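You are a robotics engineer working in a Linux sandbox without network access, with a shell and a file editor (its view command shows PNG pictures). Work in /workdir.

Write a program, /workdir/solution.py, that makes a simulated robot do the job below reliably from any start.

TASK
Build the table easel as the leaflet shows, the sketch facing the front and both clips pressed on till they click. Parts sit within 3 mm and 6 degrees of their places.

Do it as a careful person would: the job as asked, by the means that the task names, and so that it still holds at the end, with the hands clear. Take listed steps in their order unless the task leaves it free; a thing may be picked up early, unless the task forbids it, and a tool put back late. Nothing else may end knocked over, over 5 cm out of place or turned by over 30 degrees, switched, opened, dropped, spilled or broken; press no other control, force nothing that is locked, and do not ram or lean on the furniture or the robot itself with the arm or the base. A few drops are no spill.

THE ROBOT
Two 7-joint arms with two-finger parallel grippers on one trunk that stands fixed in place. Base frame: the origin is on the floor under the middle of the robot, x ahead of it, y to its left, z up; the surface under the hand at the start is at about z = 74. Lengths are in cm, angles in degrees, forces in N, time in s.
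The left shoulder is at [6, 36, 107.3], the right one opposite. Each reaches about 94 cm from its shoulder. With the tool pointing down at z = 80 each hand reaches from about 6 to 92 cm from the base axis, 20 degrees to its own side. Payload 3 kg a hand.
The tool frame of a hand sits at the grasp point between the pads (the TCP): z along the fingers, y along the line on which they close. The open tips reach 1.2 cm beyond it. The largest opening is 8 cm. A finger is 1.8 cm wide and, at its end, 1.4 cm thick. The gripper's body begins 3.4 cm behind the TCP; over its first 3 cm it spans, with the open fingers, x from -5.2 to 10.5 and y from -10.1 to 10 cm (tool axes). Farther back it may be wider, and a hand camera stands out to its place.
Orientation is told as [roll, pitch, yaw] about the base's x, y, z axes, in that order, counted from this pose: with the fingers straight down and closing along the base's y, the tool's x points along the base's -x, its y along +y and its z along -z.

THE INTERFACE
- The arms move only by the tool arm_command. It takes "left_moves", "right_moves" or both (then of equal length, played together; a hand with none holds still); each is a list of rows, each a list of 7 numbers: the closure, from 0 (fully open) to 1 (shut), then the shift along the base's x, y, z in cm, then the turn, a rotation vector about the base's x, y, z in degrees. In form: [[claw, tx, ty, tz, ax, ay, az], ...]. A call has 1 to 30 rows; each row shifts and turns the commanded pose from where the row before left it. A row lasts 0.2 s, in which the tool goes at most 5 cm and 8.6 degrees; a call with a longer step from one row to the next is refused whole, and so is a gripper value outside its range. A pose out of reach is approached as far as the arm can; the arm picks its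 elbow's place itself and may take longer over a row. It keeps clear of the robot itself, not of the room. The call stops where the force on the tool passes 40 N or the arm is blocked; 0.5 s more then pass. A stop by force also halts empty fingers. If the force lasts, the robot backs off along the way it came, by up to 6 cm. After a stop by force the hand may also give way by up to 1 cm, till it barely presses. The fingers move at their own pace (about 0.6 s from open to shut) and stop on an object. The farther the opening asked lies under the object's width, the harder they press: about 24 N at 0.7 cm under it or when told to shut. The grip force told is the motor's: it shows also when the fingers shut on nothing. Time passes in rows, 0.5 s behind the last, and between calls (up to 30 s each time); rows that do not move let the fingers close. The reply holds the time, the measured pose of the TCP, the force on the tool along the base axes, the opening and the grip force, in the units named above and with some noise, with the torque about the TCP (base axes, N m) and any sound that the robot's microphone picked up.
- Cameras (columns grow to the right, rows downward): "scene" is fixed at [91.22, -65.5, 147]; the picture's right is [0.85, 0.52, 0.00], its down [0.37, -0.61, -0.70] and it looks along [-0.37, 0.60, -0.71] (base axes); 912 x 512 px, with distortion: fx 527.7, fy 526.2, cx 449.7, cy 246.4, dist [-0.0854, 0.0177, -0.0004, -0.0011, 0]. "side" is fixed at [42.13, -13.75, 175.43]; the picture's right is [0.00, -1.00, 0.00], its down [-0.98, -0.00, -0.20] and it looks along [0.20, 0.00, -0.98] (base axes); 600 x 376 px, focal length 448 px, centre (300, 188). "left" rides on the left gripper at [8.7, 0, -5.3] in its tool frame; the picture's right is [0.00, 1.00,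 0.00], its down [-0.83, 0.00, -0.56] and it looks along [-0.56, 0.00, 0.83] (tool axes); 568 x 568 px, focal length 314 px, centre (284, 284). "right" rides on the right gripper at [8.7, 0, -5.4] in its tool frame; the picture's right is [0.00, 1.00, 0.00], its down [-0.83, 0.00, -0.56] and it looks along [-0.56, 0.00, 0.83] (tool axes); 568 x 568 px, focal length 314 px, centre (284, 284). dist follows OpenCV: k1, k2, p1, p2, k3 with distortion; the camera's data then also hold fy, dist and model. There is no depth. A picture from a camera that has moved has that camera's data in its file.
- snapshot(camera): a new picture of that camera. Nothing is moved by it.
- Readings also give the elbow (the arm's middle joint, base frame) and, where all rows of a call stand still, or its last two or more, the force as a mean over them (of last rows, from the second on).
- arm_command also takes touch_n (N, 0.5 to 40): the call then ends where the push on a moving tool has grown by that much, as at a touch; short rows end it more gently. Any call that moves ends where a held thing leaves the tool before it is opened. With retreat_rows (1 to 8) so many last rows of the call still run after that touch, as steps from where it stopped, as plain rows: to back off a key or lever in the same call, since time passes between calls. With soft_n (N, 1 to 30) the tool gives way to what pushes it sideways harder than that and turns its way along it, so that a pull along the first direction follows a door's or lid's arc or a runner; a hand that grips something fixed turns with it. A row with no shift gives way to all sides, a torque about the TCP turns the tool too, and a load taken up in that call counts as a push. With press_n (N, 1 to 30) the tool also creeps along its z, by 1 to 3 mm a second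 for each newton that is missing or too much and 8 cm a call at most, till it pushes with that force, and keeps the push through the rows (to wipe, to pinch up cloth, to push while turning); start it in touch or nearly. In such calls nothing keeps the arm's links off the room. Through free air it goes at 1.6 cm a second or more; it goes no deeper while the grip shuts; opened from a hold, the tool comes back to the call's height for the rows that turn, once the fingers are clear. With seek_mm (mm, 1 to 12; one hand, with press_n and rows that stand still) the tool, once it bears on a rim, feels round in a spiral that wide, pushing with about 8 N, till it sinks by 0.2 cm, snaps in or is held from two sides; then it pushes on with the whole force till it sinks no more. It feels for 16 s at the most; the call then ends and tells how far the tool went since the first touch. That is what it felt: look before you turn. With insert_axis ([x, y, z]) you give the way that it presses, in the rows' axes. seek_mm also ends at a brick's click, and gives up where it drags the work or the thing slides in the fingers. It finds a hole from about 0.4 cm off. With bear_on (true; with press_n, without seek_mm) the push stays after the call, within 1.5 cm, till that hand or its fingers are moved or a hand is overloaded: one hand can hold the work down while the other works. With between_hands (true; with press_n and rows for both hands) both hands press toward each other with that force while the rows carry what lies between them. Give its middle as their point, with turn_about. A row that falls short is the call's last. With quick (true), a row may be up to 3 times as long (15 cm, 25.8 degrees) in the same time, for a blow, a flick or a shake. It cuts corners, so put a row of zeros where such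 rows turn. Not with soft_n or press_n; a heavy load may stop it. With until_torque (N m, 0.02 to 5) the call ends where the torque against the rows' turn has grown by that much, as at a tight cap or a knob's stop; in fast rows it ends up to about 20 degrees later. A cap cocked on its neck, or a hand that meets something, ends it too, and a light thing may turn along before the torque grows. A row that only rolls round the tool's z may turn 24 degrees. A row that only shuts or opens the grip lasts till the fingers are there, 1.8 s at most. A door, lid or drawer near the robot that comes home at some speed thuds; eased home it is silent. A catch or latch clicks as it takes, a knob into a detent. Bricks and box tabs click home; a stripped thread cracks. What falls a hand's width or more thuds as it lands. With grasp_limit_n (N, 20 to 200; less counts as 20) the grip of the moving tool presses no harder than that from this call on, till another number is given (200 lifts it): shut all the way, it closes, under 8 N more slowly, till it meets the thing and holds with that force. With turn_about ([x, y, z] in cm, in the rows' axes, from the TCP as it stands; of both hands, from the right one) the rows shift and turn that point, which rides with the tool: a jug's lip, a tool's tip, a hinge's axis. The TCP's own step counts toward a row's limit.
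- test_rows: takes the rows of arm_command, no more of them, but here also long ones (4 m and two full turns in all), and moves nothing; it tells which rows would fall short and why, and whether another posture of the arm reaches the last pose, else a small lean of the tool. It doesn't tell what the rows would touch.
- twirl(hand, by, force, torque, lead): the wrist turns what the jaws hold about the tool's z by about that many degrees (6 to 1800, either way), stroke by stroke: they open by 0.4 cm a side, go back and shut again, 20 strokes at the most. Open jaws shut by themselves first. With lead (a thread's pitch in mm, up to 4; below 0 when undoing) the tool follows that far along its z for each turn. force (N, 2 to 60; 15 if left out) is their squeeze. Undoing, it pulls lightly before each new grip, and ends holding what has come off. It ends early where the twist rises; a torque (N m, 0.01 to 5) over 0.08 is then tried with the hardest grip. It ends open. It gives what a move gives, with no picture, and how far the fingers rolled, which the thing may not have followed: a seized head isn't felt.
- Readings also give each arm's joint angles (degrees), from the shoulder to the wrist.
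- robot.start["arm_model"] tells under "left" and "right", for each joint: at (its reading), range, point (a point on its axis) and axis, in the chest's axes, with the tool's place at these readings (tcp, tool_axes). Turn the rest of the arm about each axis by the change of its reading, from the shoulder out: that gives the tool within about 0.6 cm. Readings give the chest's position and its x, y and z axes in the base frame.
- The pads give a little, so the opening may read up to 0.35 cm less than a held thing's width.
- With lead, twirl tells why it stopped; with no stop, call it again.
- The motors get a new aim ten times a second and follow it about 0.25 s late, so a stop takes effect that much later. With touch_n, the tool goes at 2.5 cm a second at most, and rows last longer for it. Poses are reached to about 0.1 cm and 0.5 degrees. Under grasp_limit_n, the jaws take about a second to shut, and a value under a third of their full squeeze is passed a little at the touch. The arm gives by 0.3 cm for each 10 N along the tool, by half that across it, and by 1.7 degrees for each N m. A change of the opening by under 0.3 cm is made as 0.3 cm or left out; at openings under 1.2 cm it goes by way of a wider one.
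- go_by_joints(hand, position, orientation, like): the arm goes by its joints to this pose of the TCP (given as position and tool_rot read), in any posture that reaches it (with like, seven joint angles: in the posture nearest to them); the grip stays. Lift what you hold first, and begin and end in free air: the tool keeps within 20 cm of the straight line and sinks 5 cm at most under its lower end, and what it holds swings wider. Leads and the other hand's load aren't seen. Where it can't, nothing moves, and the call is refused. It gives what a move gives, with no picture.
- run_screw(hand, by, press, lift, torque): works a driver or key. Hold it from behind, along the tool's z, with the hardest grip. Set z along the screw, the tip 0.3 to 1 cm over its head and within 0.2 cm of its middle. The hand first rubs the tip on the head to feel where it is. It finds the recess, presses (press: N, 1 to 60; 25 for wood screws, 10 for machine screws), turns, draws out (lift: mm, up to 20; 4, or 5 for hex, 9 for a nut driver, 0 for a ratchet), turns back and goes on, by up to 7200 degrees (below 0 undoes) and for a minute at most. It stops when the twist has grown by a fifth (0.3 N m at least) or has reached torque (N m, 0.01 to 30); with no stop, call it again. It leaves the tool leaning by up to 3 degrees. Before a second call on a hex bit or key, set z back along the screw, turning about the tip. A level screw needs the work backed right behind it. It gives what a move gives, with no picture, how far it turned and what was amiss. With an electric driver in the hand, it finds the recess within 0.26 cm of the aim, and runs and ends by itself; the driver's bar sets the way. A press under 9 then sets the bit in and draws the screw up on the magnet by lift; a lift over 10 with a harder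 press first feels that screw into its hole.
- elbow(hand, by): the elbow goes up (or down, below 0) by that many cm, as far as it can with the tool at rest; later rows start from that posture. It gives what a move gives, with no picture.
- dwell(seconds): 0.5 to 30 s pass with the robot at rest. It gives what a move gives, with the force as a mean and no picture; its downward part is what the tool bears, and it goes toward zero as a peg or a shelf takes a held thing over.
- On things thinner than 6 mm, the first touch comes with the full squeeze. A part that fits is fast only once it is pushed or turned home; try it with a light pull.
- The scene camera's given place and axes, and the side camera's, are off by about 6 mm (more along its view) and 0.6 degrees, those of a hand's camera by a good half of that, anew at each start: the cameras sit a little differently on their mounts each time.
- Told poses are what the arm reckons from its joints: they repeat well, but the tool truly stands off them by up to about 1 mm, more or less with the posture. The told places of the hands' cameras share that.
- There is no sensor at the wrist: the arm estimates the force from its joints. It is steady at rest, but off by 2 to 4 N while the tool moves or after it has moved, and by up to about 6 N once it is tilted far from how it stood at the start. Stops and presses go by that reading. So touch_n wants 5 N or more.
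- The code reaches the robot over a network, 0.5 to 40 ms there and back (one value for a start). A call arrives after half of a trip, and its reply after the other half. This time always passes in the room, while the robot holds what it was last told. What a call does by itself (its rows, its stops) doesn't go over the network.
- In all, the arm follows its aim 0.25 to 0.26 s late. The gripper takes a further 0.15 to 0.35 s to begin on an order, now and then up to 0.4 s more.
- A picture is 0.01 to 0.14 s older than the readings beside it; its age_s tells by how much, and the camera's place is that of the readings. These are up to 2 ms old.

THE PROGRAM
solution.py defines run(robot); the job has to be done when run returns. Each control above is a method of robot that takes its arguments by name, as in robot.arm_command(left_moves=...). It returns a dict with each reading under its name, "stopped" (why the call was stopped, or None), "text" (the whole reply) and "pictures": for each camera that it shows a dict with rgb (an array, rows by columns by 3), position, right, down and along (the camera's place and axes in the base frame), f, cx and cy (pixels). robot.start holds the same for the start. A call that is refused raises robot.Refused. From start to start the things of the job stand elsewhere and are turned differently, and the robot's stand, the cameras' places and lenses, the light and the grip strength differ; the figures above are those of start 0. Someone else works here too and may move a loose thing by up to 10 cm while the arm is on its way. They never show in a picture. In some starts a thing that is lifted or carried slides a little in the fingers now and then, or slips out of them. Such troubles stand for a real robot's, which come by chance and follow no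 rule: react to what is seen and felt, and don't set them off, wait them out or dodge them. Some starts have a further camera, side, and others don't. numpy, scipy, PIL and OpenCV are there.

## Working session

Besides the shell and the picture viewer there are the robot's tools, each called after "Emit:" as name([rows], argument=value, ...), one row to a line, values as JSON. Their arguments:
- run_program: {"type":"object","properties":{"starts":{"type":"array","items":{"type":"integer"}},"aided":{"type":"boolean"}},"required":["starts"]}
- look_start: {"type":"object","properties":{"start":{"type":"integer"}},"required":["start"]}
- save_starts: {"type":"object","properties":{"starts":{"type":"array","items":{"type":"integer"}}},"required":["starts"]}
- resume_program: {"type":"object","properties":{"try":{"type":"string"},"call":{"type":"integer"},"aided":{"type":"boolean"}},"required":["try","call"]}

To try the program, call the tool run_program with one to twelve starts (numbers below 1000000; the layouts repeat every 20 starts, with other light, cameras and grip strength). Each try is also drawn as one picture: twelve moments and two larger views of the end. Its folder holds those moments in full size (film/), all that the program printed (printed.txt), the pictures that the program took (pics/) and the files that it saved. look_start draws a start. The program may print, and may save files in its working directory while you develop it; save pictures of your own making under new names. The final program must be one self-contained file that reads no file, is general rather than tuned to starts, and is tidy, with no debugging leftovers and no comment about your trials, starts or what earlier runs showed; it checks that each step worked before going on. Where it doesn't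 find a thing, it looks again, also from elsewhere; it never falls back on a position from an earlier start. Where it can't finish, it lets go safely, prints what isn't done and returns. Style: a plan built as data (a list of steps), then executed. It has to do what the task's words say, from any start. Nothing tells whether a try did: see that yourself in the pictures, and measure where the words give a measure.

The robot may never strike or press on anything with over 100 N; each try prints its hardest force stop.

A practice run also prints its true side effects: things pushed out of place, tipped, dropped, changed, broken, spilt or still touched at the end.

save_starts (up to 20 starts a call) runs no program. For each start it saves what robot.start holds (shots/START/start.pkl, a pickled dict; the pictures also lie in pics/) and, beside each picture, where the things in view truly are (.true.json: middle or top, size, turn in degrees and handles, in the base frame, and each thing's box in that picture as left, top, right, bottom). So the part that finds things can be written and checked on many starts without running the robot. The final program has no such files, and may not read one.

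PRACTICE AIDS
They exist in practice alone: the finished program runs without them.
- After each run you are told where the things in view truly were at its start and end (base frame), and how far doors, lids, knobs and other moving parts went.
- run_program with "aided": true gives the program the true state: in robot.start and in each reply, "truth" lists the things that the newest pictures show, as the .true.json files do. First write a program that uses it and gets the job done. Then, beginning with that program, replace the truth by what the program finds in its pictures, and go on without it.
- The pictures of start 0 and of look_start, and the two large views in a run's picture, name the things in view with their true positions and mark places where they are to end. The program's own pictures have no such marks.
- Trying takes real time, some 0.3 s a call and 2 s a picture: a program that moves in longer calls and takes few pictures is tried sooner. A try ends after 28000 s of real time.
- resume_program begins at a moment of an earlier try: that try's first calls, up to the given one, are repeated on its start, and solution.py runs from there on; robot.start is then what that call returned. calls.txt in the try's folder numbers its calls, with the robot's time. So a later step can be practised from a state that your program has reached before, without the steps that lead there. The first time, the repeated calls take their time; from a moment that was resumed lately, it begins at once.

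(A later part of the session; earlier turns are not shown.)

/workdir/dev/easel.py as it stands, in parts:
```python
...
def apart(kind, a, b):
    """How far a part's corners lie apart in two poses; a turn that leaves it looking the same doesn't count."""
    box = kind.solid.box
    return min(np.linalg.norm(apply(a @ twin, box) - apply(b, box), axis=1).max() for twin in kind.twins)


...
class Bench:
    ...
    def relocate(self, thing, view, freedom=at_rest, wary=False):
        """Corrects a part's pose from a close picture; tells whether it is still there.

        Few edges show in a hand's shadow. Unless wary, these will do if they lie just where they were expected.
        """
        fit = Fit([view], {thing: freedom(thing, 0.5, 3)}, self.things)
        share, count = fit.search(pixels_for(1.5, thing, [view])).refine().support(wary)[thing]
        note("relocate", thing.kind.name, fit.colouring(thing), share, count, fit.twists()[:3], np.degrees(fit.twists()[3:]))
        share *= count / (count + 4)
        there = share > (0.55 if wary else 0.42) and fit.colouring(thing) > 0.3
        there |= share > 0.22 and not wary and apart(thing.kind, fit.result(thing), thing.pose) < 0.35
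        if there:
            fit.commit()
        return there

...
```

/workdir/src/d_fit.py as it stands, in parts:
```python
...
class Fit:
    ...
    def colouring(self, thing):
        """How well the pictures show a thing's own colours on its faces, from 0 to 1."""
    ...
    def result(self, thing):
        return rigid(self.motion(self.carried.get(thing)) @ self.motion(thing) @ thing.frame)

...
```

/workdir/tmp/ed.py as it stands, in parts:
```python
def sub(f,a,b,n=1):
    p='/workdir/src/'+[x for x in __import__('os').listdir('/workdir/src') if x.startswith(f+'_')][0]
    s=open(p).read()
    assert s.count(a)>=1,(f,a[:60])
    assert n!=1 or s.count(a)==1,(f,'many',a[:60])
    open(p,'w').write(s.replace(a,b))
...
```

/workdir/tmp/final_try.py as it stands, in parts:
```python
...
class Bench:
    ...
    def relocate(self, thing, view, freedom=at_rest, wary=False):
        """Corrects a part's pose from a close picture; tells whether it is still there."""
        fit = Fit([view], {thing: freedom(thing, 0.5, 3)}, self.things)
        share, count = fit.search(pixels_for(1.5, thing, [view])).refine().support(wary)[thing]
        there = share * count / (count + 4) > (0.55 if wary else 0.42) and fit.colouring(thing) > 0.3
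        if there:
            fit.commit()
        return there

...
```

```bash
cd /workdir/tmp; cat > e_new1.py <<'EOF'
from ed import *
sub('i', '''        share *= count / (count + 4)
        there = share > (0.55 if wary else 0.42) and fit.colouring(thing) > 0.3
        there |= share > 0.22 and not wary and apart(thing.kind, fit.result(thing), thing.pose) < 0.35
''', '''        there = share * count > (0.55 if wary else 0.42) * (count + 4) and fit.colouring(thing) > 0.3
        there |= not wary and share * count > 0.22 * count - 0.3 and apart(thing.kind, fit.result(thing), thing.pose) < 0.35
''')
EOF
python3 e_new1.py; cd ..; cat dev/stub.sh dev/build.sh dev/final.py; cat src/d_fit.py
```

```text
#!/bin/bash
# usage: stub.sh [state file] [more arguments]
/workdir/dev/build.sh
if [ -z "$1" ]; then S=None; else S="'/workdir/$1'"; fi
echo "import sys; sys.path.insert(0,'/workdir/dev')
import devrun
def run(robot): devrun.run(robot,state=$S,$2)" > /workdir/solution.py
#!/bin/bash
cat /workdir/src/[a-z]_*.py > /workdir/dev/easel.py
"""Builds solution.py from src, without the development notes."""
import ast,subprocess,sys
subprocess.run(['/workdir/dev/build.sh'])
src=open('/workdir/dev/easel.py').read()
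def strip(src):
    tree=ast.parse(src); lines=src.split('\n'); drop=set()
    def isnote(n): return isinstance(n,ast.Expr) and isinstance(n.value,ast.Call) and getattr(n.value.func,'id','')=='note'
    for n in ast.walk(tree):
        if isnote(n): drop|=set(range(n.lineno-1,n.end_lineno))
        if isinstance(n,ast.FunctionDef) and n.name in('note','miss'):
            drop|=set(range(n.lineno-1,n.end_lineno+(2 if n.name=='note' else 1)))
    for i,l in enumerate(lines):
        if l.rstrip().endswith('# dev'): drop.add(i)
    return '\n'.join(l for i,l in enumerate(lines) if i not in drop)
out=strip(src); ast.parse(out)
open(sys.argv[1] if len(sys.argv)>1 else '/workdir/solution.py','w').write(out)
print(len(out.split('\n')),'lines; long:',[i+1 for i,l in enumerate(out.split('\n')) if len(l)>120])


# ---------------------------------------------------------------------------- fitting edges

EDGE_ERROR = 0.012
TRUST = 2.0
# The shifts and turns that some parts are free to make in their seats. The others sway with the sides.
PLAY = {SIDE: ((0.05, 0.06, 0.04), (0.4, 2.0, 0.4)), BOARD: ((0.3, 0.2, 0.05), (1.0, 0.4, 0.4)),
        CLIP: ((0.3, 0.1, 0.06), 1.0)}


class Unknown:
    """A small motion of something about a frame, with the value and the spread expected of it."""

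    def __init__(self, frame, shift, degrees, expected=np.zeros(6), start=np.zeros(6)):
        self.frame, self.expected, self.twist = frame, expected, start
        self.spread = np.r_[np.broadcast_to(shift, 3), np.radians(np.broadcast_to(degrees, 3))]

    def motion(self):
        return self.frame @ from_twist(self.twist) @ inverse(self.frame)

    def plausible(self):
        return (np.abs(self.twist - self.expected) < 3.5 * self.spread).all()


def at_rest(thing, shift, degrees):
    """A part may have slid and turned on what it stands on; a thin one may lean in its slot."""
    if np.abs(thing.pose[2, :3]).max() < 0.985:
        return loose(thing, shift, degrees)
    if thing.pose[2, 2] < 0.5:
        return Unknown(pose(thing.middle()), (shift, shift, 0.05), (0.3, 0.3, degrees))
    leaning = np.where(thing.kind.solid.high[1::-1] < 0.7, min(degrees, 2), 0.12)
    return Unknown(thing.pose, (shift, shift, 0.04), (*leaning, degrees))


def in_fingers(thing, shift, degrees, start=np.zeros(6)):
    """A part may slide along the pads and turn about their middle, but it stays flat against them."""
    pads, rock = pose(0.3 * Z), thing.grip.rock
    flat = to_twist(inverse(thing.frame @ thing.grip.tool @ pads) @ pads) * (0, 1, 0, 1, 0, 1)
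    return Unknown(pads, (shift, 0.1, shift), (rock, degrees, rock), flat + start, start)


def in_seat(thing, seat):
    """A part has a little play about its seat."""
    back = min((to_twist(inverse(thing.pose) @ seat @ twin) for twin in thing.kind.twins), key=np.linalg.norm)
    sway = 0.05 + 0.02 * (seat[2, 3] - TABLE)
    return Unknown(thing.pose, *PLAY.get(thing.kind, ((sway, 0.06, 0.04), 0.4)), back)


def loose(thing, shift, degrees):
    return Unknown(pose(thing.middle(), thing.pose[:3, :3]), shift, degrees)


# For every point: how the unknowns move it, the offsets and strengths of the picture's edges near it, the
# pixels in a centimetre, the edge that it lies on, the direction in the part along which it measures,
# whether it lies within the part's outline, and whether it blurs together with another edge.
EdgePoints = namedtuple("EdgePoints", "slopes offsets strengths scale edges ways inner blurred")


def joined(rows):
    return EdgePoints(*map(np.concatenate, zip(*(points for _, points in rows)))) if rows else None


class Fit:
    """Moves things, and if asked the cameras, till their edges lie on those of the pictures.

    `unknowns` maps each thing, hand (for its camera's mount) or view (for the arm's error in
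    that picture) to an Unknown. Things that ride on another one name it in `carried`.
    """

    def __init__(self, views, unknowns, scene, carried=None):
        self.views, self.unknowns, self.carried = views, unknowns, carried or {}
        self.things = [key for key in unknowns if isinstance(key, Thing)]
        self.things += [thing for thing in self.carried if thing not in unknowns]
        self.scene = list(dict.fromkeys(self.things + list(scene)))
        self.columns = {key: slice(6 * i, 6 * i + 6) for i, key in enumerate(unknowns)}
        self.spread = np.concatenate([u.spread for u in unknowns.values()] + [[]])

    def motion(self, key):
        return self.unknowns[key].motion() if key in self.unknowns else np.eye(4)

    def frames(self, view):
        """The tool's frame and the world's, as this view's camera has them."""
        tool = inverse(self.motion(view.hand) @ view.hand.mount)
        return tool, tool @ inverse(view.tool @ self.motion(view))

    def parent(self, thing, view):
        """The frame in which a thing's pose is kept, as this view's camera has it."""
        tool, world = self.frames(view)
        if thing.hand:
            return tool if thing.hand is view.hand else world @ view.partner_tool
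        return world @ self.motion(self.carried.get(thing))

    def seen_pose(self, thing, view):
        return self.parent(thing, view) @ self.motion(thing) @ thing.frame

    def slopes(self, thing, view, points, pull):
        """How each unknown moves the picture of these points along `pull`."""
        tool, world = self.frames(view)
        movers = [(thing, self.parent(thing, view), 1), (view.hand, tool, -1)]
        if thing.hand is not view.hand:
            movers += [(view, tool, -1), (self.carried.get(thing), world, 1)]
        slopes = np.zeros((len(points), len(self.spread)))
        for key, parent, sign in movers:
            if key in self.unknowns:
                frame = parent @ self.unknowns[key].frame
                arm = points - apply(frame, self.unknowns[key].twist[:3])
                slopes[:, self.columns[key]] = sign * np.c_[pull @ frame[:3, :3],
                                                            np.cross(arm, pull) @ frame[:3, :3]]
        return slopes

    def hiders(self, view):
        tool, world = self.frames(view)
        return [(thing.kind.solid, self.seen_pose(thing, view)) for thing in self.scene] + [
            (PALM, tool), (view.fingers, tool), (GRIPPER, world @ view.partner_tool),
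            (view.partner_fingers, world @ view.partner_tool)]

    def visible(self, view, points):
        """Which of these points, given in the camera's frame, are in the picture and not hidden."""
        keep = (points[:, 2] > 2) & view.contains(view.project(points))
        keep[keep] = first_hit(self.hiders(view), points[keep]) > 0.997
        return keep

    def samples(self, view, thing, spacing):
        """Visible points on a thing's edges: place, pixel, edge normal in the picture, edge number."""
        ends = apply(self.seen_pose(thing, view), thing.kind.edges)
        numbers = np.flatnonzero(ends[:, :, 2].max(1) > 2)
        ends = ends[numbers]
        lengths = np.linalg.norm(np.diff(view.project(ends), axis=1)[:, 0], axis=1)
        counts = np.clip((lengths - 2) / spacing, 0, 60).round().astype(int)
        edge = np.repeat(np.arange(len(ends)), counts)
        part = (np.arange(len(edge)) - np.repeat(counts.cumsum() - counts, counts) + 1) / (counts[edge] + 1)
        way = ends[edge, 1] - ends[edge, 0]
        points = ends[edge, 0] + part[:, None] * way
        pixels = view.project(points)
        along = unit(view.project(points + 1e-3 * way) - pixels)
        keep = self.visible(view, points)
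        return points[keep], pixels[keep], along[keep] @ [[0, 1], [-1, 0]], numbers[edge[keep]]

    def measure(self, reach, spacing, only_sharp=False):
        """The edge points of each thing in each picture."""
        rows = []
        for view in self.views:
            for thing in self.things:
                points, pixels, normals, edges = self.samples(view, thing, spacing)
                blurred = too_near(pixels, normals)
                keep = ~(blurred & only_sharp)
                points, pixels, normals, edges = points[keep], pixels[keep], normals[keep], edges[keep]
                if len(points) < 3:
                    continue
                pull = np.c_[normals, -(normals * points[:, :2]).sum(1) / points[:, 2]] * view.f / points[:, 2:]
                frame = self.seen_pose(thing, view)
                inside = [np.isfinite(thing.kind.solid.hit(
                    inverse(frame)[:3, 3], view.rays(pixels + side * normals) @ frame[:3, :3])) for side in (-2, 2)]
                offsets, strengths = view.edges_near(pixels, normals, reach, thing.kind.colour, inside)
                scale, ways = np.linalg.norm(pull, axis=1), unit(pull) @ frame[:3, :3]
                offsets -= (scale * thing.kind.inset(edges, ways))[:, None]
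                rows.append((thing, EdgePoints(self.slopes(thing, view, points, pull), offsets, strengths,
                                               scale, edges, ways, inside[0] & inside[1], blurred[keep])))
        return rows

    def twists(self):
        return np.concatenate([u.twist for u in self.unknowns.values()])

    def step(self, change):
        for key, unknown in self.unknowns.items():
            unknown.twist = unknown.twist + change[self.columns[key]]

    def settle(self, data, change, widths):
        """Robust least squares from `change` on, each point drawn to its best edge nearby.

        The points of one edge may all be a little out together, as its look depends on the light.
        """
        slopes, offsets, strengths, scale, edges = data[:5]
        rows, firsts = np.arange(len(slopes)), np.flatnonzero(np.diff(edges, prepend=-1))
        twists = np.concatenate([u.twist - u.expected for u in self.unknowns.values()])
        for width in widths:
            misses = offsets - (slopes @ change)[:, None]
            weights = strengths * np.exp(-0.5 * (misses / width) ** 2)
            best = weights.argmax(1)
            weight = TRUST * weights[rows, best] / max(width, 1.0) ** 2
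            both, bias = np.c_[slopes, offsets[rows, best]], EDGE_ERROR * scale
            common = np.add.reduceat(both * (weight * bias)[:, None], firsts)
            sums = (both.T * weight) @ both - (common.T / (1 + np.add.reduceat(weight * bias ** 2, firsts))) @ common
            normal = sums[:-1, :-1] + np.diag(self.spread ** -2)
            change = np.linalg.solve(normal, sums[:-1, -1] - twists / self.spread ** 2)
        return change, weights[rows, best].sum() - 0.5 * (((twists + change) / self.spread) ** 2).sum()

    def search(self, reach):
        """Tries many motions within the expected spread and takes the best."""
        data = joined(self.measure(reach, 7))
        if data is None:
            return self
        slopes, offsets, strengths = data[:3]
        width = max(1.5, reach / 9)
        table = (strengths[:, :, None] * np.exp(
            -0.5 * ((offsets[:, :, None] - np.arange(-reach - 1, reach + 2)) / width) ** 2)).max(1)
        table[:, [0, -1]] = 0
        trials = np.random.default_rng(0).normal(size=(2500, len(self.spread))) * self.spread
        trials[0] = 0
        cells = (np.clip(np.rint(some @ slopes.T) + reach + 1, 0, 2 * reach + 2) for some in np.split(trials, 25))
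        scores = np.concatenate([table[np.arange(len(table)), some.astype(int)].sum(1) for some in cells])
        seeds = trials[np.r_[0, np.argsort(-scores)[:14]]]
        widths = np.geomspace(1.5 * width, 1.1, 8)
        self.step(max((self.settle(data, seed, widths) for seed in seeds), key=lambda found: found[1])[0])
        return self

    def refine(self, rounds=((6, 2.5), (4, 1.2))):
        for reach, width in rounds:
            data = joined(self.measure(reach, 4, only_sharp=True))
            if data is not None:
                self.step(self.settle(data, np.zeros(len(self.spread)), np.geomspace(width, 0.8, 5))[0])
        return self

    def support(self, wary=True, inner=1.0):
        """For each thing, the share of its edge points that the pictures confirm, and their number.

        If wary, the edges across each axis count on their own too: a bar's long edges can't outvote its ends.
        `inner` is how much it counts that an edge between two faces of the thing doesn't show.
        """
        rows, result = self.measure(4, 4), dict.fromkeys(self.things, (0.0, 0))
        for thing in self.things:
            data = joined([row for row in rows if row[0] is thing])
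            if data is not None:
                near = np.abs(data.offsets) < np.where(data.blurred, 1.8, 1.2)[:, None]
                found = (data.strengths * near).max(1) > 0.25
                weights = data.ways ** 2 * (np.where(data.inner & ~found, inner, 1) / (1 + data.blurred))[:, None]
                overall = found @ weights.sum(1) / weights.sum()
                by_axis = (found @ weights + 6 * overall) / (weights.sum(0) + 6)
                result[thing] = min(overall, by_axis.min() + 0.2 if wary else 1), (1 - data.blurred / 2).sum()
        return result

    def colouring(self, thing):
        """How well the pictures show a thing's own colours on its faces, from 0 to 1."""
        kind, total, weight = thing.kind, 0.0, 1e-9
        for view in self.views:
            frame = self.seen_pose(thing, view)
            points = apply(frame, kind.skin)
            area = -(kind.skin_normals @ frame[:3, :3].T * unit(points)).sum(1) / (points ** 2).sum(1)
            keep = np.flatnonzero(area > 0)
            keep = keep[self.visible(view, points[keep])]
            if len(keep):
                pixels = view.project(points[keep])[None]
                (own,), (paper,) = view.likeness(kind.colour, pixels), view.likeness("paper", pixels)
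                total += np.where(kind.papered[keep], paper, own) @ area[keep]
                weight += area[keep].sum()
        return total / weight

    def open_above(self, cup):
        """Whether a standing cup's top looks darker than its walls. Edges hardly tell its mouth from its bottom."""
        walls, darker = CUP.skin[np.abs(CUP.skin[:, :2]).max(1) > 1.79], 0.0
        top = np.array(list(itertools.product((-0.8, 0, 0.8), (-0.8, 0, 0.8), [3 + 3.02 * np.sign(cup.pose[2, 2])])))
        for view in self.views:
            frame = self.seen_pose(cup, view)
            seen = [points[self.visible(view, points)] for points in (apply(frame, walls), apply(frame, top))]
            if min(map(len, seen)) > 3 and abs(frame[:3, 2] @ unit(frame[:3, 3])) < 0.94:
                wall, end = (np.log(sample(view.rgb, view.project(points)[None]) + 8).mean() for points in seen)
                darker += wall - end
        return darker >= 0

    def quality(self, thing):
        share, count = self.support()[thing]
        return share * count / (count + 4) * self.colouring(thing)

    def result(self, thing):
        return rigid(self.motion(self.carried.get(thing)) @ self.motion(thing) @ thing.frame)

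    def commit(self):
        for thing in self.things:
            thing.frame = self.result(thing)
        for key, unknown in self.unknowns.items():
            if isinstance(key, View):
                key.tool = key.tool @ unknown.motion()
            elif not isinstance(key, Thing):
                key.mount = unknown.motion() @ key.mount
            unknown.twist = np.zeros(6)
        return self


def too_near(pixels, normals, apart=3.5):
    """Which points have another, parallel edge so near that the two blur together."""
    blurred = np.zeros(len(pixels), bool)
    if len(pixels):
        i, j = cKDTree(pixels).query_pairs(apart + 1.5, output_type="ndarray").T
        across = np.abs(((pixels[i] - pixels[j]) * normals[i]).sum(1))
        pairs = (np.abs((normals[i] * normals[j]).sum(1)) > 0.9) & (across > 0.7) & (across < apart)
        blurred[i[pairs]] = blurred[j[pairs]] = True
    return blurred
```

```bash
cd /workdir; cat src/e_find.py src/f_arm.py
```

```text
# ---------------------------------------------------------------------------- finding things

CELL = 0.4
# Where the table top ends: the x of its front edge, the y of its left one, and the x of the wall behind it.
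Bounds = namedtuple("Bounds", "front left wall")
FACES_UP = [np.eye(3), turn(X, 90), turn(X, -90), turn(X, 180), turn(Y, 90), turn(Y, -90)]


def table_shade(views):
    """The table's shade in one camera: that of the greenest part of what lies before the robot."""
    cells = np.array(list(itertools.product(range(40, 90), range(-35, 35), [TABLE])))
    shades = []
    for view in views:
        points = apply(inverse(view.camera()), cells)
        shades.append(sample(view.shades(), view.project(points[Fit([], {}, []).visible(view, points)])[None])[0])
    shades = np.vstack(shades)
    shade = np.median(shades[shades[:, 0] < np.percentile(shades[:, 0], 30)], axis=0)
    return np.median(shades[np.abs(shades - shade)[:, :2].max(1) < 0.07], axis=0)


def resting(kind):
    """The different ways in which a part can lie on a level top, each with its middle over the origin."""
    ways = []
    for axes in FACES_UP:
        size = np.abs(axes) @ (kind.solid.high - kind.solid.low)
        same = any(np.allclose(axes[2] @ twin[:3, :3], way[2, :3]) for way in ways for twin in kind.twins)
        if size[2] < 4 * size[:2].min() and not same:
            ways.append(pose(Z * size[2] / 2 - axes @ kind.solid.middle, axes))
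    return ways


def ways_up(kind, upright):
    """The same with those that look alike, as far as the part lies (0) or stands on its head (-1) in them."""
    return [way @ twin for way in resting(kind) for twin in kind.twins if round(way[2, 2]) == upright]


def tipped(kind, way):
    """A way up; for a small part also the same on one of its edges, from which it drops back when it is let go."""
    tips = itertools.product((X, Y), (14, -14)) if kind.solid.radius < 5 else ()
    frames = [pose(axes=turn(*tip)) @ way for tip in tips]
    return [way] + [shifted(frame, -Z * apply(frame, kind.solid.corners)[:, 2].min()) for frame in frames]


def settled(kind, frame):
    """The pose in which a part comes to rest on the table when it is let go a little askew."""
    up = frame[:3, :3] @ np.round(frame[2, :3] / np.abs(frame[2, :3]).max() * 0.501)
    edge = min(apply(frame, kind.solid.corners), key=lambda corner: corner[2])
    return pose((*edge[:2], TABLE), Rotation.align_vectors([Z], [up])[0].as_matrix()) @ pose(-edge) @ frame


def half_turned(kind, frame, axis):
    return frame @ pose(kind.solid.middle, turn(axis, 180)) @ pose(-kind.solid.middle)


def apart(kind, a, b):
    """How far a part's corners lie apart in two poses; a turn that leaves it looking the same doesn't count."""
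    box = kind.solid.box
    return min(np.linalg.norm(apply(a @ twin, box) - apply(b, box), axis=1).max() for twin in kind.twins)


def nearest_twin(kind, a, b):
    """Of the turns that leave a part looking the same, the one that takes pose a nearest to b."""
    return min(kind.twins, key=lambda twin: difference(a @ twin, b)[1])


def crowded(thing, scene, share):
    """Whether more than this share of a thing would lie in the bulk of another one."""
    for other in scene:
        points = apply(inverse(other.pose) @ thing.pose, thing.kind.skin[::7])
        if other.hand is None and (other.kind.solid.distance(points) < 0.05).mean() > share:
            return True
    return False


class Chart:
    """What several pictures show on level planes over the table, as far as no known thing hides it."""

    def __init__(self, views, scene, x=(18, 116), y=(-70, 62)):
        self.views, self.scene = views, scene
        self.cells = np.stack(np.meshgrid(np.arange(*x, CELL), np.arange(*y, CELL), [0.0], indexing="ij"), -1)[:, :, 0]
        self.depths = []
        for view in views:
            pixels = np.stack(np.meshgrid(*(np.arange(0.0, n, 4) for n in view.rgb.shape[1::-1])), -1)
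            depth = first_hit(Fit([], {}, scene).hiders(view), view.rays(pixels).reshape(-1, 3))
            depth = np.minimum(depth, 500).reshape(pixels.shape[:2]).astype(np.float32)
            self.depths.append(cv2.erode(depth, np.ones((3, 3))))

    def agreed(self, colour, height):
        """How well the pictures agree that each cell at this height is of this material.

        Bare table speaks more against it than another colour does, which may be something in front.
        """
        logs, count = -0.5, 0.25
        for view, depth in zip(self.views, self.depths):
            points = apply(inverse(view.camera()), self.cells + Z * height)
            pixels = view.project(points)
            seen = view.contains(pixels) & (points[..., 2] > 2) & (points[..., 2] < sample(depth, pixels / 4) + 1)
            likeness = np.maximum(view.likeness(colour, pixels), 0.3 - 0.22 * view.likeness("table", pixels))
            logs, count = logs + seen * np.log(likeness), count + seen
        return np.exp(logs / count)

    def guesses(self, kind, ways, floors, count):
        """The poses at which the part's footprint best matches its colour."""
        found = []
        for way, floor in itertools.product(ways, floors):
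            middle = apply(way, kind.solid.middle)
            layer = self.agreed(kind.colour, floor + middle[2]).astype(np.float32)
            half = int((kind.solid.radius + 2) / CELL)
            for yaw in range(0, 360, 4):
                placed = pose(axes=turn(Z, yaw)) @ way
                scores = cv2.filter2D(layer, -1, footprint(kind, placed, half), borderType=cv2.BORDER_REPLICATE)
                peaks = np.argwhere((scores == cv2.dilate(scores, np.ones((7, 7)))) & (scores > 0.12))
                for i, j in sorted(peaks, key=lambda at: -scores[tuple(at)])[:4]:
                    found.append((scores[i, j], shifted(placed, self.cells[i, j] + Z * floor)))
        return self.distinct(kind, [frame for _, frame in sorted(found, key=lambda entry: -entry[0])], count)

    def distinct(self, kind, frames, count):
        """The first of these poses that differ from each other and that no known thing rules out."""
        kept = []
        for frame in frames:
            if (len(kept) < count and all(apart(kind, frame, other) > 0.25 * kind.solid.radius for other in kept)
                    and not crowded(Thing(kind, frame), self.scene, 0.3)):
                kept.append(frame)
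        return kept

    def cover(self, kind, frames, border):
        """For each pose, how much more the part's faces show its colours than a border round its box does."""
        rng, edges = np.random.default_rng(0), kind.solid.box[BLOCK_EDGES]
        lengths = np.linalg.norm(edges[:, 1] - edges[:, 0], axis=1)
        starts, ends = rng.choice(edges, 48, p=lengths / lengths.sum()).transpose(1, 0, 2)
        faces, rims = rng.choice(kind.skin, 24), starts + rng.random((48, 1)) * (ends - starts)
        juts = unit(np.sign(((starts + ends) / 2 - kind.solid.middle).round(3)))
        inner, outer = np.zeros((2, 2, len(frames)))
        colours = [kind.colour, "paper"] if kind.papered.any() else [kind.colour]
        for view, depth in zip(self.views, self.depths):
            seen = inverse(view.camera()) @ frames
            across = unit(np.cross(ends - starts, rims + seen[:, None, :3, 3] @ seen[:, :3, :3]))
            jut = (across * juts).sum(-1, keepdims=True)
            for sums, points, counts in ((inner, faces, 1.0),
                                         (outer, rims + border * np.sign(jut) * across, np.abs(jut[..., 0]) > 0.7)):
                points = points @ seen[:, :3, :3].transpose(0, 2, 1) + seen[:, None, :3, 3]
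                pixels = view.project(points)
                counts = counts * view.contains(pixels) * (points[..., 2] < sample(depth, pixels / 4) + 1)
                likeness = np.max([view.likeness(colour, pixels) for colour in colours], axis=0)
                sums += (counts * likeness).sum(1), counts.sum(1)
        return inner[0] / (inner[1] + 12) - (outer[0] + 5) / (outer[1] + 10)

    def tumbled(self, kind, place, count):
        """Poses at any tilt near a place. Broods of random ones are bred till they match the part's colours.

        As the colours hardly tell which way round the part lies, each pose comes with its three half turns.
        """
        rng, middle = np.random.default_rng(0), kind.solid.middle
        corners = kind.solid.box - middle
        levers = 0.7 * np.sqrt(kind.solid.radius ** 2 - corners[0] ** 2)
        spins, middles = Rotation.random(20000, rng), rng.normal((*place[:2], TABLE + 1), (11, 11, 3), (20000, 3))
        for broods, step in zip((48, 32, 24, 16, 16, 12, 12, 12, count), np.geomspace(2.0, 0.25, 9)):
            frames = np.tile(np.eye(4), (len(middles), 1, 1))
            frames[:, :3, :3] = spins.as_matrix()
            middles[:, 2] = np.maximum(middles[:, 2], TABLE - (frames[:, 2, :3] @ corners.T).min(1))
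            frames[:, :3, 3] = middles - spins.apply(middle)
            scores = np.concatenate([self.cover(kind, some, 0.3 + step / 2) for some in np.array_split(frames, 8)])
            best = self.distinct(kind, frames[np.argsort(-scores)], broods)
            parents = np.repeat(best, 3000 // broods, axis=0)
            shifts, turns = rng.normal(size=(2, len(parents), 3)) * step * rng.random((len(parents), 1))
            spins = Rotation.from_matrix(parents[:, :3, :3]) * Rotation.from_rotvec(turns / levers)
            middles = parents[:, :3, :3] @ middle + parents[:, :3, 3] + shifts
        return [half_turned(kind, frame, axis) for frame in best for axis in (0 * X, X, Y, Z)]

    def backdrop(self):
        """Points that fill the leaflets leaning at the back, the table's bounds, and its bare cells."""
        table, paper = (self.agreed(colour, TABLE) for colour in ("table", "paper"))
        xs, ys, green = self.cells[:, 0, 0], self.cells[0, :, 1], table - paper
        edge = xs[ndimage.gaussian_filter1d(green.mean(1), 1.5, order=1).argmax()]
        left = ys[ndimage.gaussian_filter1d(green[(xs > edge) & (xs < edge + 55)].mean(0), 1.5, order=1).argmin()]
        patches, _ = ndimage.label(ndimage.binary_erosion((table > 0.62) & np.outer(xs > edge, ys < left)))
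        central = patches[:, np.abs(ys) < 25]
        bare = np.isin(patches, np.flatnonzero(np.bincount(central.ravel()) * CELL ** 2 > 20)) & (patches > 0)
        pale = cv2.blur(np.float32(paper > 0.4), (5, 11)) > 0.5
        rows = np.flatnonzero(bare.sum(0) * CELL > 5)
        fronts = np.full(len(ys), np.inf)
        for row in rows:
            ground = np.flatnonzero(bare[:, row])
            behind = np.flatnonzero(pale[:, row] & (xs > xs[ground[5]] + 25))
            fronts[row] = xs[behind[0] if len(behind) else ground[-1]]
        wall = np.percentile(fronts[rows], 92)
        fronts = ndimage.minimum_filter(ndimage.grey_opening(ndimage.median_filter(fronts, 31), 31), 9) - 0.6
        for x, y, _ in (point for thing in self.scene for point in apply(thing.pose, thing.kind.outline[::5])):
            fronts[np.abs(ys - y) < 2] = np.maximum(fronts[np.abs(ys - y) < 2], x + 0.5)
        points = [(x, y, TABLE + z) for y, front in zip(ys[::4], fronts[::4]) if front < wall - 5
                  for z in np.arange(0, 29, 1.6) for x in np.arange(front + z / 1.65, min(front + 22, wall), 2.5)]
        return np.reshape(points, (-1, 3)), Bounds(edge, left, wall), self.cells[bare][:, :2]


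def footprint(kind, frame, half):
    """Weights for matching: positive under the part, negative in a ring around it."""
    under = np.zeros((2 * half + 1,) * 2, np.uint8)
    for corners in apply(frame, kind.solid.blocks):
        hull = cv2.convexHull(np.rint(16 * (corners[:, 1::-1] / CELL + half)).astype(np.int32))
        cv2.fillConvexPoly(under, hull, 1, shift=4)
    away = cv2.distanceTransform(1 - under, cv2.DIST_L2, 3) * CELL
    ring = (away > 0.5) & (away < 1.8)
    return np.float32(under / under.sum() - ring / ring.sum())


def mount_error(hand, cm, degrees):
    return Unknown(pose(hand.mount[:3, 3]), cm, degrees)


def pixels_for(cm, thing, views):
    """How many pixels this length takes up at the thing, in the nearest picture."""
    return int(np.clip(max(cm * v.f / np.linalg.norm(v.camera()[:3, 3] - thing.middle()) for v in views), 8, 30))


def recognise(kind, guesses, views, scene, load=(), hands=(), askew=False):
    """Fits a part with its load at each guessed pose; gives the best quality and its fit.

    The cameras of the given hands are adjusted too. A part that may be askew is free to tip and rise.
    """
    best = 0.0, None
    for frame in guesses:
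        thing = Thing(kind, frame)
        if askew:
            for cm, degrees in ((1.0, 10), (0.6, 6)):
                Fit(views, {thing: loose(thing, cm, degrees)}, scene).search(30).refine().commit()
        unknowns = {thing: (loose if askew else at_rest)(thing, 0.7, min(15, 30 / kind.solid.radius))}
        unknowns.update({hand: mount_error(hand, 0.35, 0.3) for hand in hands})
        riders = {Thing(rider, frame @ seat): thing for rider, seat in load}
        fit = Fit(views, unknowns, scene, riders).search(pixels_for(2.2, thing, views)).refine()
        if kind is CUP and frame[2, 2] * (1 if fit.open_above(thing) else -1) < -0.9:
            thing.frame = half_turned(kind, thing.frame, X)
        if not crowded(Thing(kind, fit.result(thing)), scene, 0.4):
            best = max(best, (fit.quality(thing), fit), key=lambda entry: entry[0])
    return best


# ---------------------------------------------------------------------------- arms

WIDEST = 8.0
EASY_POSTURE = np.array([10.0, 10.0, 0.0, 115.0, 0.0, 55.0, -45.0])


class Trouble(Exception):
    """A step did not go as planned."""


class Mislaid(Trouble):
    """Things on the table don't stand as they were believed to."""


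def reading_pose(reading, name):
    axes = Rotation.from_euler("xyz", reading[name + "_tool_rot"], degrees=True).as_matrix()
    return pose(reading[name + "_position"], axes @ TOOL_DOWN)


def between(a, b, part):
    """The pose that lies this part of the way from a to b."""
    spin = Rotation.from_matrix(b[:3, :3] @ a[:3, :3].T).as_rotvec()
    return pose(a[:3, 3] + part * (b[:3, 3] - a[:3, 3]), Rotation.from_rotvec(part * spin).as_matrix() @ a[:3, :3])


def divided(path, cm, degrees):
    """The path after its first pose, in steps no longer than these."""
    steps = []
    for a, b in zip(path, path[1:]):
        far, angle = difference(a, b)
        count = int(max(far / cm, angle / degrees)) + 1
        steps += [between(a, b, (i + 1) / count) for i in range(count)]
    return steps


class Chain:
    """The joints of one arm. Works on many postures at once."""

    def __init__(self, model, chest):
        self.at = np.array(model["at"])
        self.low, self.high = np.array(model["range"]).T
        self.points = apply(chest, model["point"])
        self.axes = unit(np.array(model["axis"]) @ chest[:3, :3].T)
        self.tool = chest @ pose(model["tcp"], Rotation.from_matrix(np.transpose(model["tool_axes"])).as_matrix())

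    def forward(self, postures):
        """Tool poses, and a point and the axis of every joint."""
        angles = np.radians(postures - self.at)
        frame = np.tile(np.eye(4), (len(angles), 1, 1))
        points, axes = [], []
        for angle, point, axis in zip(angles.T, self.points, self.axes):
            points.append(frame[:, :3, :3] @ point + frame[:, :3, 3])
            axes.append(frame[:, :3, :3] @ axis)
            joint = np.tile(np.eye(4), (len(angles), 1, 1))
            joint[:, :3, :3] = Rotation.from_rotvec(angle[:, None] * axis).as_matrix()
            joint[:, :3, 3] = point - joint[:, :3, :3] @ point
            frame = frame @ joint
        return frame @ self.tool, np.stack(points, 1), np.stack(axes, 1)

    def solve(self, targets, seeds=None, margin=7.0):
        """Postures with the elbow up for these tool poses, and which of them are reached."""
        targets = np.asarray(targets)
        low, high = self.low + margin, self.high - margin
        low[3] = 38.0
        postures = self.guess(targets) if seeds is None else np.array(seeds, float)
        for step in range(40):
            postures = np.clip(postures, low, high)
            tools, points, axes = self.forward(postures)
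            spin = Rotation.from_matrix(targets[:, :3, :3] @ tools[:, :3, :3].transpose(0, 2, 1)).as_rotvec()
            miss = np.c_[targets[:, :3, 3] - tools[:, :3, 3], 25 * spin]
            size = np.linalg.norm(miss, axis=1)
            if size.max() < 0.02 and step > 3:
                break
            slopes = np.concatenate([np.cross(axes, tools[:, None, :3, 3] - points), 25 * axes], axis=2)
            drift = np.radians(EASY_POSTURE - postures) * (0, 0, 0.2, 0, 0, 0, 0) * (step < 25)
            wanted = miss * np.minimum(1, 15 / (size + 1e-9))[:, None] - np.einsum("nj,njk->nk", drift, slopes)
            normal = slopes.transpose(0, 2, 1) @ slopes + 3 * np.eye(6)
            postures = postures + np.degrees(drift + (slopes @ np.linalg.solve(normal, wanted[:, :, None]))[:, :, 0])
        return np.clip(postures, low, high), size < 0.15

    def guess(self, targets):
        """The easy posture, swung toward each target and with the hand rolled to suit it."""
        postures = np.tile(EASY_POSTURE, (len(targets), 1))
        way = targets[:, :3, 3] - 20 * targets[:, :3, 2] - self.points[0]
        postures[:, 0] = np.degrees(np.arctan2(way[:, 1], way[:, 0])) * np.sign(self.axes[0, 2])
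        tools, _, axes = self.forward(postures)
        spin = Rotation.from_matrix(targets[:, :3, :3] @ tools[:, :3, :3].transpose(0, 2, 1)).as_quat()
        roll = 2 * np.degrees(np.arctan2((spin[:, :3] * axes[:, 6]).sum(1), spin[:, 3]))
        postures[:, 6] += (roll + 180) % 360 - 180
        return postures


class Hand:
    """One arm with its gripper and camera."""

    def __init__(self, robot, name, readings):
        self.robot, self.name, self.readings = robot, name, readings
        chest = pose(readings["chest position"], np.transpose(readings["chest axes"]))
        self.chain = Chain(readings["arm_model"][name], chest)
        self.outward = np.sign(self.chain.points[0, 1])
        picture = robot.snapshot(camera=name)["pictures"][name]
        self.told_mount = inverse(self.tool) @ camera_pose(picture)
        self.mount = self.told_mount.copy()
        self.closure = max(0.0, 1 - self.gap / WIDEST)
        self.aim = self.tool
        self.partner = self.table_shade = None
        self.clicked = False

    @property
    def tool(self):
        return reading_pose(self.readings, self.name)

    @property
    def gap(self):
        return self.readings[self.name + "_finger_gap"]

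    @property
    def posture(self):
        return np.array(self.readings[self.name + "_joint angles"])

    @property
    def force(self):
        return np.array(self.readings[self.name + "_wrist_force"])

    def call(self, control, **arguments):
        try:
            reply = getattr(self.robot, control)(**arguments)
        except self.robot.Refused as refusal:
            raise Trouble(f"the robot refused a call: {refusal}") from refusal
        self.readings.update(reply)
        self.clicked |= any(sound in str(reply.get("heard")) for sound in ("snap", "click"))
        if "heard" in reply:  # dev
            note("heard", reply["heard"])
        return reply

    def rows(self, path):
        rows = []
        for a, b in zip([self.aim] + path, path):
            spin = Rotation.from_matrix(b[:3, :3] @ a[:3, :3].T).as_rotvec(degrees=True)
            rows.append([float(v) for v in (self.closure, *(b[:3, 3] - a[:3, 3]), *spin)])
        return rows

    def can_follow(self, path):
        """Asks the robot whether its joints and its other arm allow this path."""
        rows = self.rows(path[::-(len(path) // 30 + 1)][::-1])
        return "fall short" not in self.call("test_rows", **{self.name + "_moves": rows})["text"]

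    def move(self, *waypoints, pace=4.5, settle=0, **options):
        """Goes through these tool poses; tells whether a touch, if one was to be felt for, ended the move."""
        rows = self.rows(divided([self.aim, *waypoints], pace, 8.0) + [waypoints[-1]] * settle)
        for first in range(0, len(rows), 30):
            reply = self.call("arm_command", **{self.name + "_moves": rows[first:first + 30]}, **options)
            if reply["stopped"]:
                break
        far, angle = difference(waypoints[-1], self.tool)
        self.aim = between(waypoints[-1], self.tool, 1 if reply["stopped"] or far > 0.4 or angle > 1.5 else 0.25)
        if reply["stopped"] and ("touch_n" not in options or "left the tool" in reply["stopped"]):
            raise Trouble(reply["stopped"])
        return bool(reply["stopped"])

    def creep(self, goal, touch_n=7):
        """A short, slow move that also makes up for what the arm has fallen short so far."""
        self.aim = between(self.aim, self.tool, 0.3)
        return self.move(goal, pace=0.15, settle=1, touch_n=touch_n)

    def stay(self, rows=1, **options):
        still = [float(self.closure)] + [0.0] * 6
        reply = self.call("arm_command", **{self.name + "_moves": [still] * rows}, **options)
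        if options or reply["stopped"]:
            self.aim = self.tool
        return reply

    def open_to(self, gap):
        self.closure = float(np.clip(1 - gap / WIDEST, 0, 1))
        return self.stay()

    def look(self):
        return View(self.robot.snapshot(camera=self.name)["pictures"][self.name], self)

    def tool_for_camera(self, position, pitch, yaw):
        """The tool pose with the camera at this place; at pitch 34 it looks straight down."""
        axes = turn(Z, yaw) @ turn(Y, pitch) @ TOOL_DOWN
        return pose(np.asarray(position, float) - axes @ self.mount[:3, 3], axes)
```

```bash
cd /workdir/tmp; cat > e_new2.py <<'EOF'
from ed import *
sub('i', '''        there = share * count > (0.55 if wary else 0.42) * (count + 4) and fit.colouring(thing) > 0.3
        there |= not wary and share * count > 0.22 * count - 0.3 and apart(thing.kind, fit.result(thing), thing.pose) < 0.35
''', '''        there = share * count / (count + 4) > (0.55 if wary else 0.42) and fit.colouring(thing) > 0.3
        if not (there or wary) and apart(thing.kind, fit.result(thing), thing.pose) < 0.35:
            there = (share * count + 1.2) / (count + 4) > 0.22
''')
EOF
python3 e_new2.py; cd ..; python3 dev/final.py tmp/final_try.py; dev/stub.sh; cat solution.py; cat src/g_room.py
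```

```text
2549 lines; long: []
import sys; sys.path.insert(0,'/workdir/dev')
import devrun
def run(robot): devrun.run(robot,state=None,)


# ---------------------------------------------------------------------------- keeping clear

GRIPPER_POINTS = GRIPPER.outline(1.0)
BALL = 6.5
ROOMY = 1.5


def arm_balls(chain, posture):
    """The middles of balls that cover the wrist and the forearm."""
    (tool,), (points,), (axes,) = chain.forward(posture[None])
    wrist, forearm = points[4], unit(points[3] - points[4])
    spots = [wrist + along * forearm + across * axes[5] for along in (0, 9) for across in (-5, 0, 5)]
    return np.array(spots + [wrist + 18 * forearm, wrist + 27 * forearm, points[3], apply(tool, -20 * Z)])


@functools.cache
def finger_points(gap):
    return fingers(gap).outline(0.4)


def arm_points(chain, posture, tool, gap):
    """Points over a whole arm, for the other one to keep clear of."""
    ball = BALL * unit(Solid([block((-1, 1), (-1, 1), (-1, 1))]).skin(0.5)[0])
    return np.vstack([apply(tool, GRIPPER_POINTS), apply(tool, finger_points(round(gap, 1))),
                      *(middle + ball for middle in arm_balls(chain, posture))])


class Room:
    """What a hand and its load must keep clear of: the table, the wall and a cloud of points."""

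    def __init__(self, points, bounds, grace=0.0):
        self.points, self.bounds, self.grace = points, bounds, grace

    def plus(self, *clouds):
        return Room(np.vstack([self.points, *clouds]), self.bounds, self.grace)

    def eased(self):
        """The same room with narrower margins, so that a plan under way is not given up for a hair's breadth."""
        return Room(self.points, self.bounds, 0.12)

    def inland(self, points):
        """How far points lie within the table's open edges."""
        return np.minimum(points[..., 0] - self.bounds.front, self.bounds.left - points[..., 1])

    def clearance(self, solid, frame, enough=3.0):
        """The distance of a solid at this pose from everything, as far as it is less than enough."""
        corners = apply(frame, solid.corners)
        near = self.points
        for axis, low, high in zip((2, 1, 0), corners.min(0)[::-1] - enough, corners.max(0)[::-1] + enough):
            near = near[(near[:, axis] > low) & (near[:, axis] < high)]
        return min(corners[:, 2].min() - TABLE + 0.1, self.bounds.wall - 1.5 - corners[:, 0].max(),
                   solid.distance(apply(inverse(frame), near)).min(initial=enough))

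    def arm_clearance(self, chain, posture):
        balls = arm_balls(chain, posture)
        near = self.points[self.points[:, 2] > balls[:, 2].min() - BALL - 3]
        nearest = cdist(balls, near).min() if len(near) else np.inf
        return min(nearest, balls[:, 2].min() - TABLE, self.bounds.wall - balls[:, 0].max()) - BALL

    def spare(self, tool, gap, load=None):
        """The clearances of the gripper's body, the fingers and the load: a solid and its pose in the tool."""
        return np.array([self.clearance(GRIPPER, tool), self.clearance(fingers(round(gap, 1)), tool),
                         self.clearance(load[0], tool @ load[1]) if load else 3])

    def way_out(self, tool, legs, gap, load=None):
        """Follows legs, each a direction and a length, and goes on along the last until there is room.

        Gives the cost of the way's narrowness and the poses at its bends and its end.
        """
        tightest, path = self.spare(tool, gap, load), []
        least = np.array([0.3, 0.12, min(-0.2, tightest[2] - 0.1)]) - self.grace
        for direction, length in legs:
            last = len(path) == len(legs) - 1
            for far in np.arange(0, 24 + 25 * self.grace if last else length, 1.5):
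                spare = self.spare(shifted(tool, far * direction), gap, load)
                tightest = np.minimum(tightest, spare)
                if (tightest < least).any():
                    return np.inf, None
                if last and far >= length and spare.min() >= ROOMY:
                    cost = np.maximum((ROOMY, 0.45, -1) - tightest, 0) ** 2 @ (0.6, 6, 0) + far / 50
                    return cost, path + [shifted(tool, far * direction)]
            tool = shifted(tool, length * direction)
            path.append(tool)
        return np.inf, None

    def routes(self, hand, goal, gap, load=None):
        """Tool poses along ways to a goal that keep clear: the best first, and one for each detour."""
        chain, start = hand.chain, hand.tool
        detours, ways = arches(hand, goal)
        if not len(ways):
            return

        def leeway(tool, posture):
            return np.r_[self.spare(tool, gap, load), self.arm_clearance(chain, posture)]
        at_ends = leeway(start, ways[0, 0]) - 0.4, np.maximum(leeway(goal, ways[0, -1]) - 0.4, 0)
        order = np.argsort(self.hazard(chain, ways, load) + 12 * (detours > 0))
        for margin in (2.5, 1.0):
            offered = set()
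            for i in (i for i in order if detours[i] not in offered):
                tools, postures = traced(chain, start, goal, ways[i])
                needed = np.minimum(margin, np.minimum(*(
                    spare + 0.1 * np.linalg.norm(tools[:, :3, 3] - end[:3, 3], axis=1)[:, None]
                    for spare, end in zip(at_ends, (start, goal)))))
                coarse_first = np.argsort(np.arange(len(tools)) % 8, kind="stable")
                if all((leeway(tools[j], postures[j]) >= needed[j]).all() for j in coarse_first):
                    offered.add(detours[i])
                    yield thinned([start, *tools[:-1], goal])

    def hazard(self, chain, ways, load):
        """The length of each way. A stretch counts more if it skims the table, or carries high or near an edge."""
        postures = np.linspace(ways[:, :-1], ways[:, 1:], 6, axis=2).reshape(len(ways), -1, 7)
        tools = chain.forward(postures.reshape(-1, 7))[0].reshape(len(ways), -1, 4, 4)
        steps = np.linalg.norm(np.diff(tools[..., 3], axis=1), axis=-1) + np.abs(np.diff(postures, axis=1)).max(-1) / 10
        solid, frame = load or (fingers(0.0), np.eye(4))
        corners = tools[:, 1:, :3] @ np.c_[apply(frame, solid.box), np.ones(8)].T
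        height, inland = corners[:, :, 2].min(-1) - TABLE, self.inland(corners.mean(-1))
        excess = [(7 - height) / 4] + [(height - 8) / 6, (0.8 * height + 4 - inland) / 4, 4 * (3 - inland)] * bool(load)
        return (steps * (1 + np.maximum(excess, 0).sum(0))).sum(1)


def arches(hand, goal):
    """Ways to a goal at several heights and by several detours: for each the detour's number and five postures.

    A way leaves its start and comes to its goal upright or aslant, and in between it may bulge to one side.
    """
    chain, start, none = hand.chain, hand.tool, np.zeros(3)
    (last,), (reached,) = chain.solve([goal], margin=2.0)
    if not reached:
        return [], []
    aside = unit(np.cross(Z, (goal - start)[:3, 3]))
    outs = (none, 16 * hand.outward * Y, -10 * start[:3, 2], 10 * hand.outward * Y - 10 * X, 8 * X)
    detours = [(out, none) for out in outs] + [(none, far * aside) for far in (10, -10, 20, -20)]
    detours = [(*detour, slant) for slant in (none, -8 * goal[:3, 2]) for detour in detours]
    heights = np.arange(min(start[2, 3], goal[2, 3]), 128, 4)
    numbers, ups, bulges, overs = zip(*(
        (number, raised(shifted(start, out), height), bulge, raised(shifted(goal, slant), height))
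        for number, (out, bulge, slant) in enumerate(detours) for height in heights))
    firsts, lasts = np.tile(hand.posture, (len(numbers), 1)), np.tile(last, (len(numbers), 1))
    ups, overs = chain.solve(ups, firsts, margin=2.0)[0], chain.solve(overs, lasts, margin=2.0)[0]
    middles = (ups + overs) / 2
    middles = chain.solve(list(map(shifted, chain.forward(middles)[0], bulges)), middles, margin=2.0)[0]
    return np.array(numbers), np.stack([firsts, ups, middles, overs, lasts], axis=1)


def raised(tool, height):
    return shifted(tool, Z * max(height - tool[2, 3], 0))


def traced(chain, start, goal, way):
    """Tool poses and postures all along a way. Its first and last legs are straight, the others go by the joints."""
    rise, *swings, sink = (np.linspace(a, b, int(np.abs(b - a).max() / 2) + 2)[1:] for a, b in zip(way, way[1:]))
    up, *across = chain.forward(np.vstack([rise[-1:], *swings]))[0]
    tools = [between(start, up, (i + 1) / len(rise)) for i in range(len(rise))] + across
    tools += [between(across[-1], goal, (i + 1) / len(sink)) for i in range(len(sink))]
    return np.array(tools), np.vstack([rise, *swings, sink])


def thinned(path):
    """As few of a path's poses as leave each step within one row."""
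    kept = [path[0]]
    for here, after in zip(path[1:], path[2:]):
        far, angle = difference(kept[-1], after)
        if far > 4.2 or angle > 7.8:
            kept.append(here)
    return kept[1:] + [path[-1]]
```

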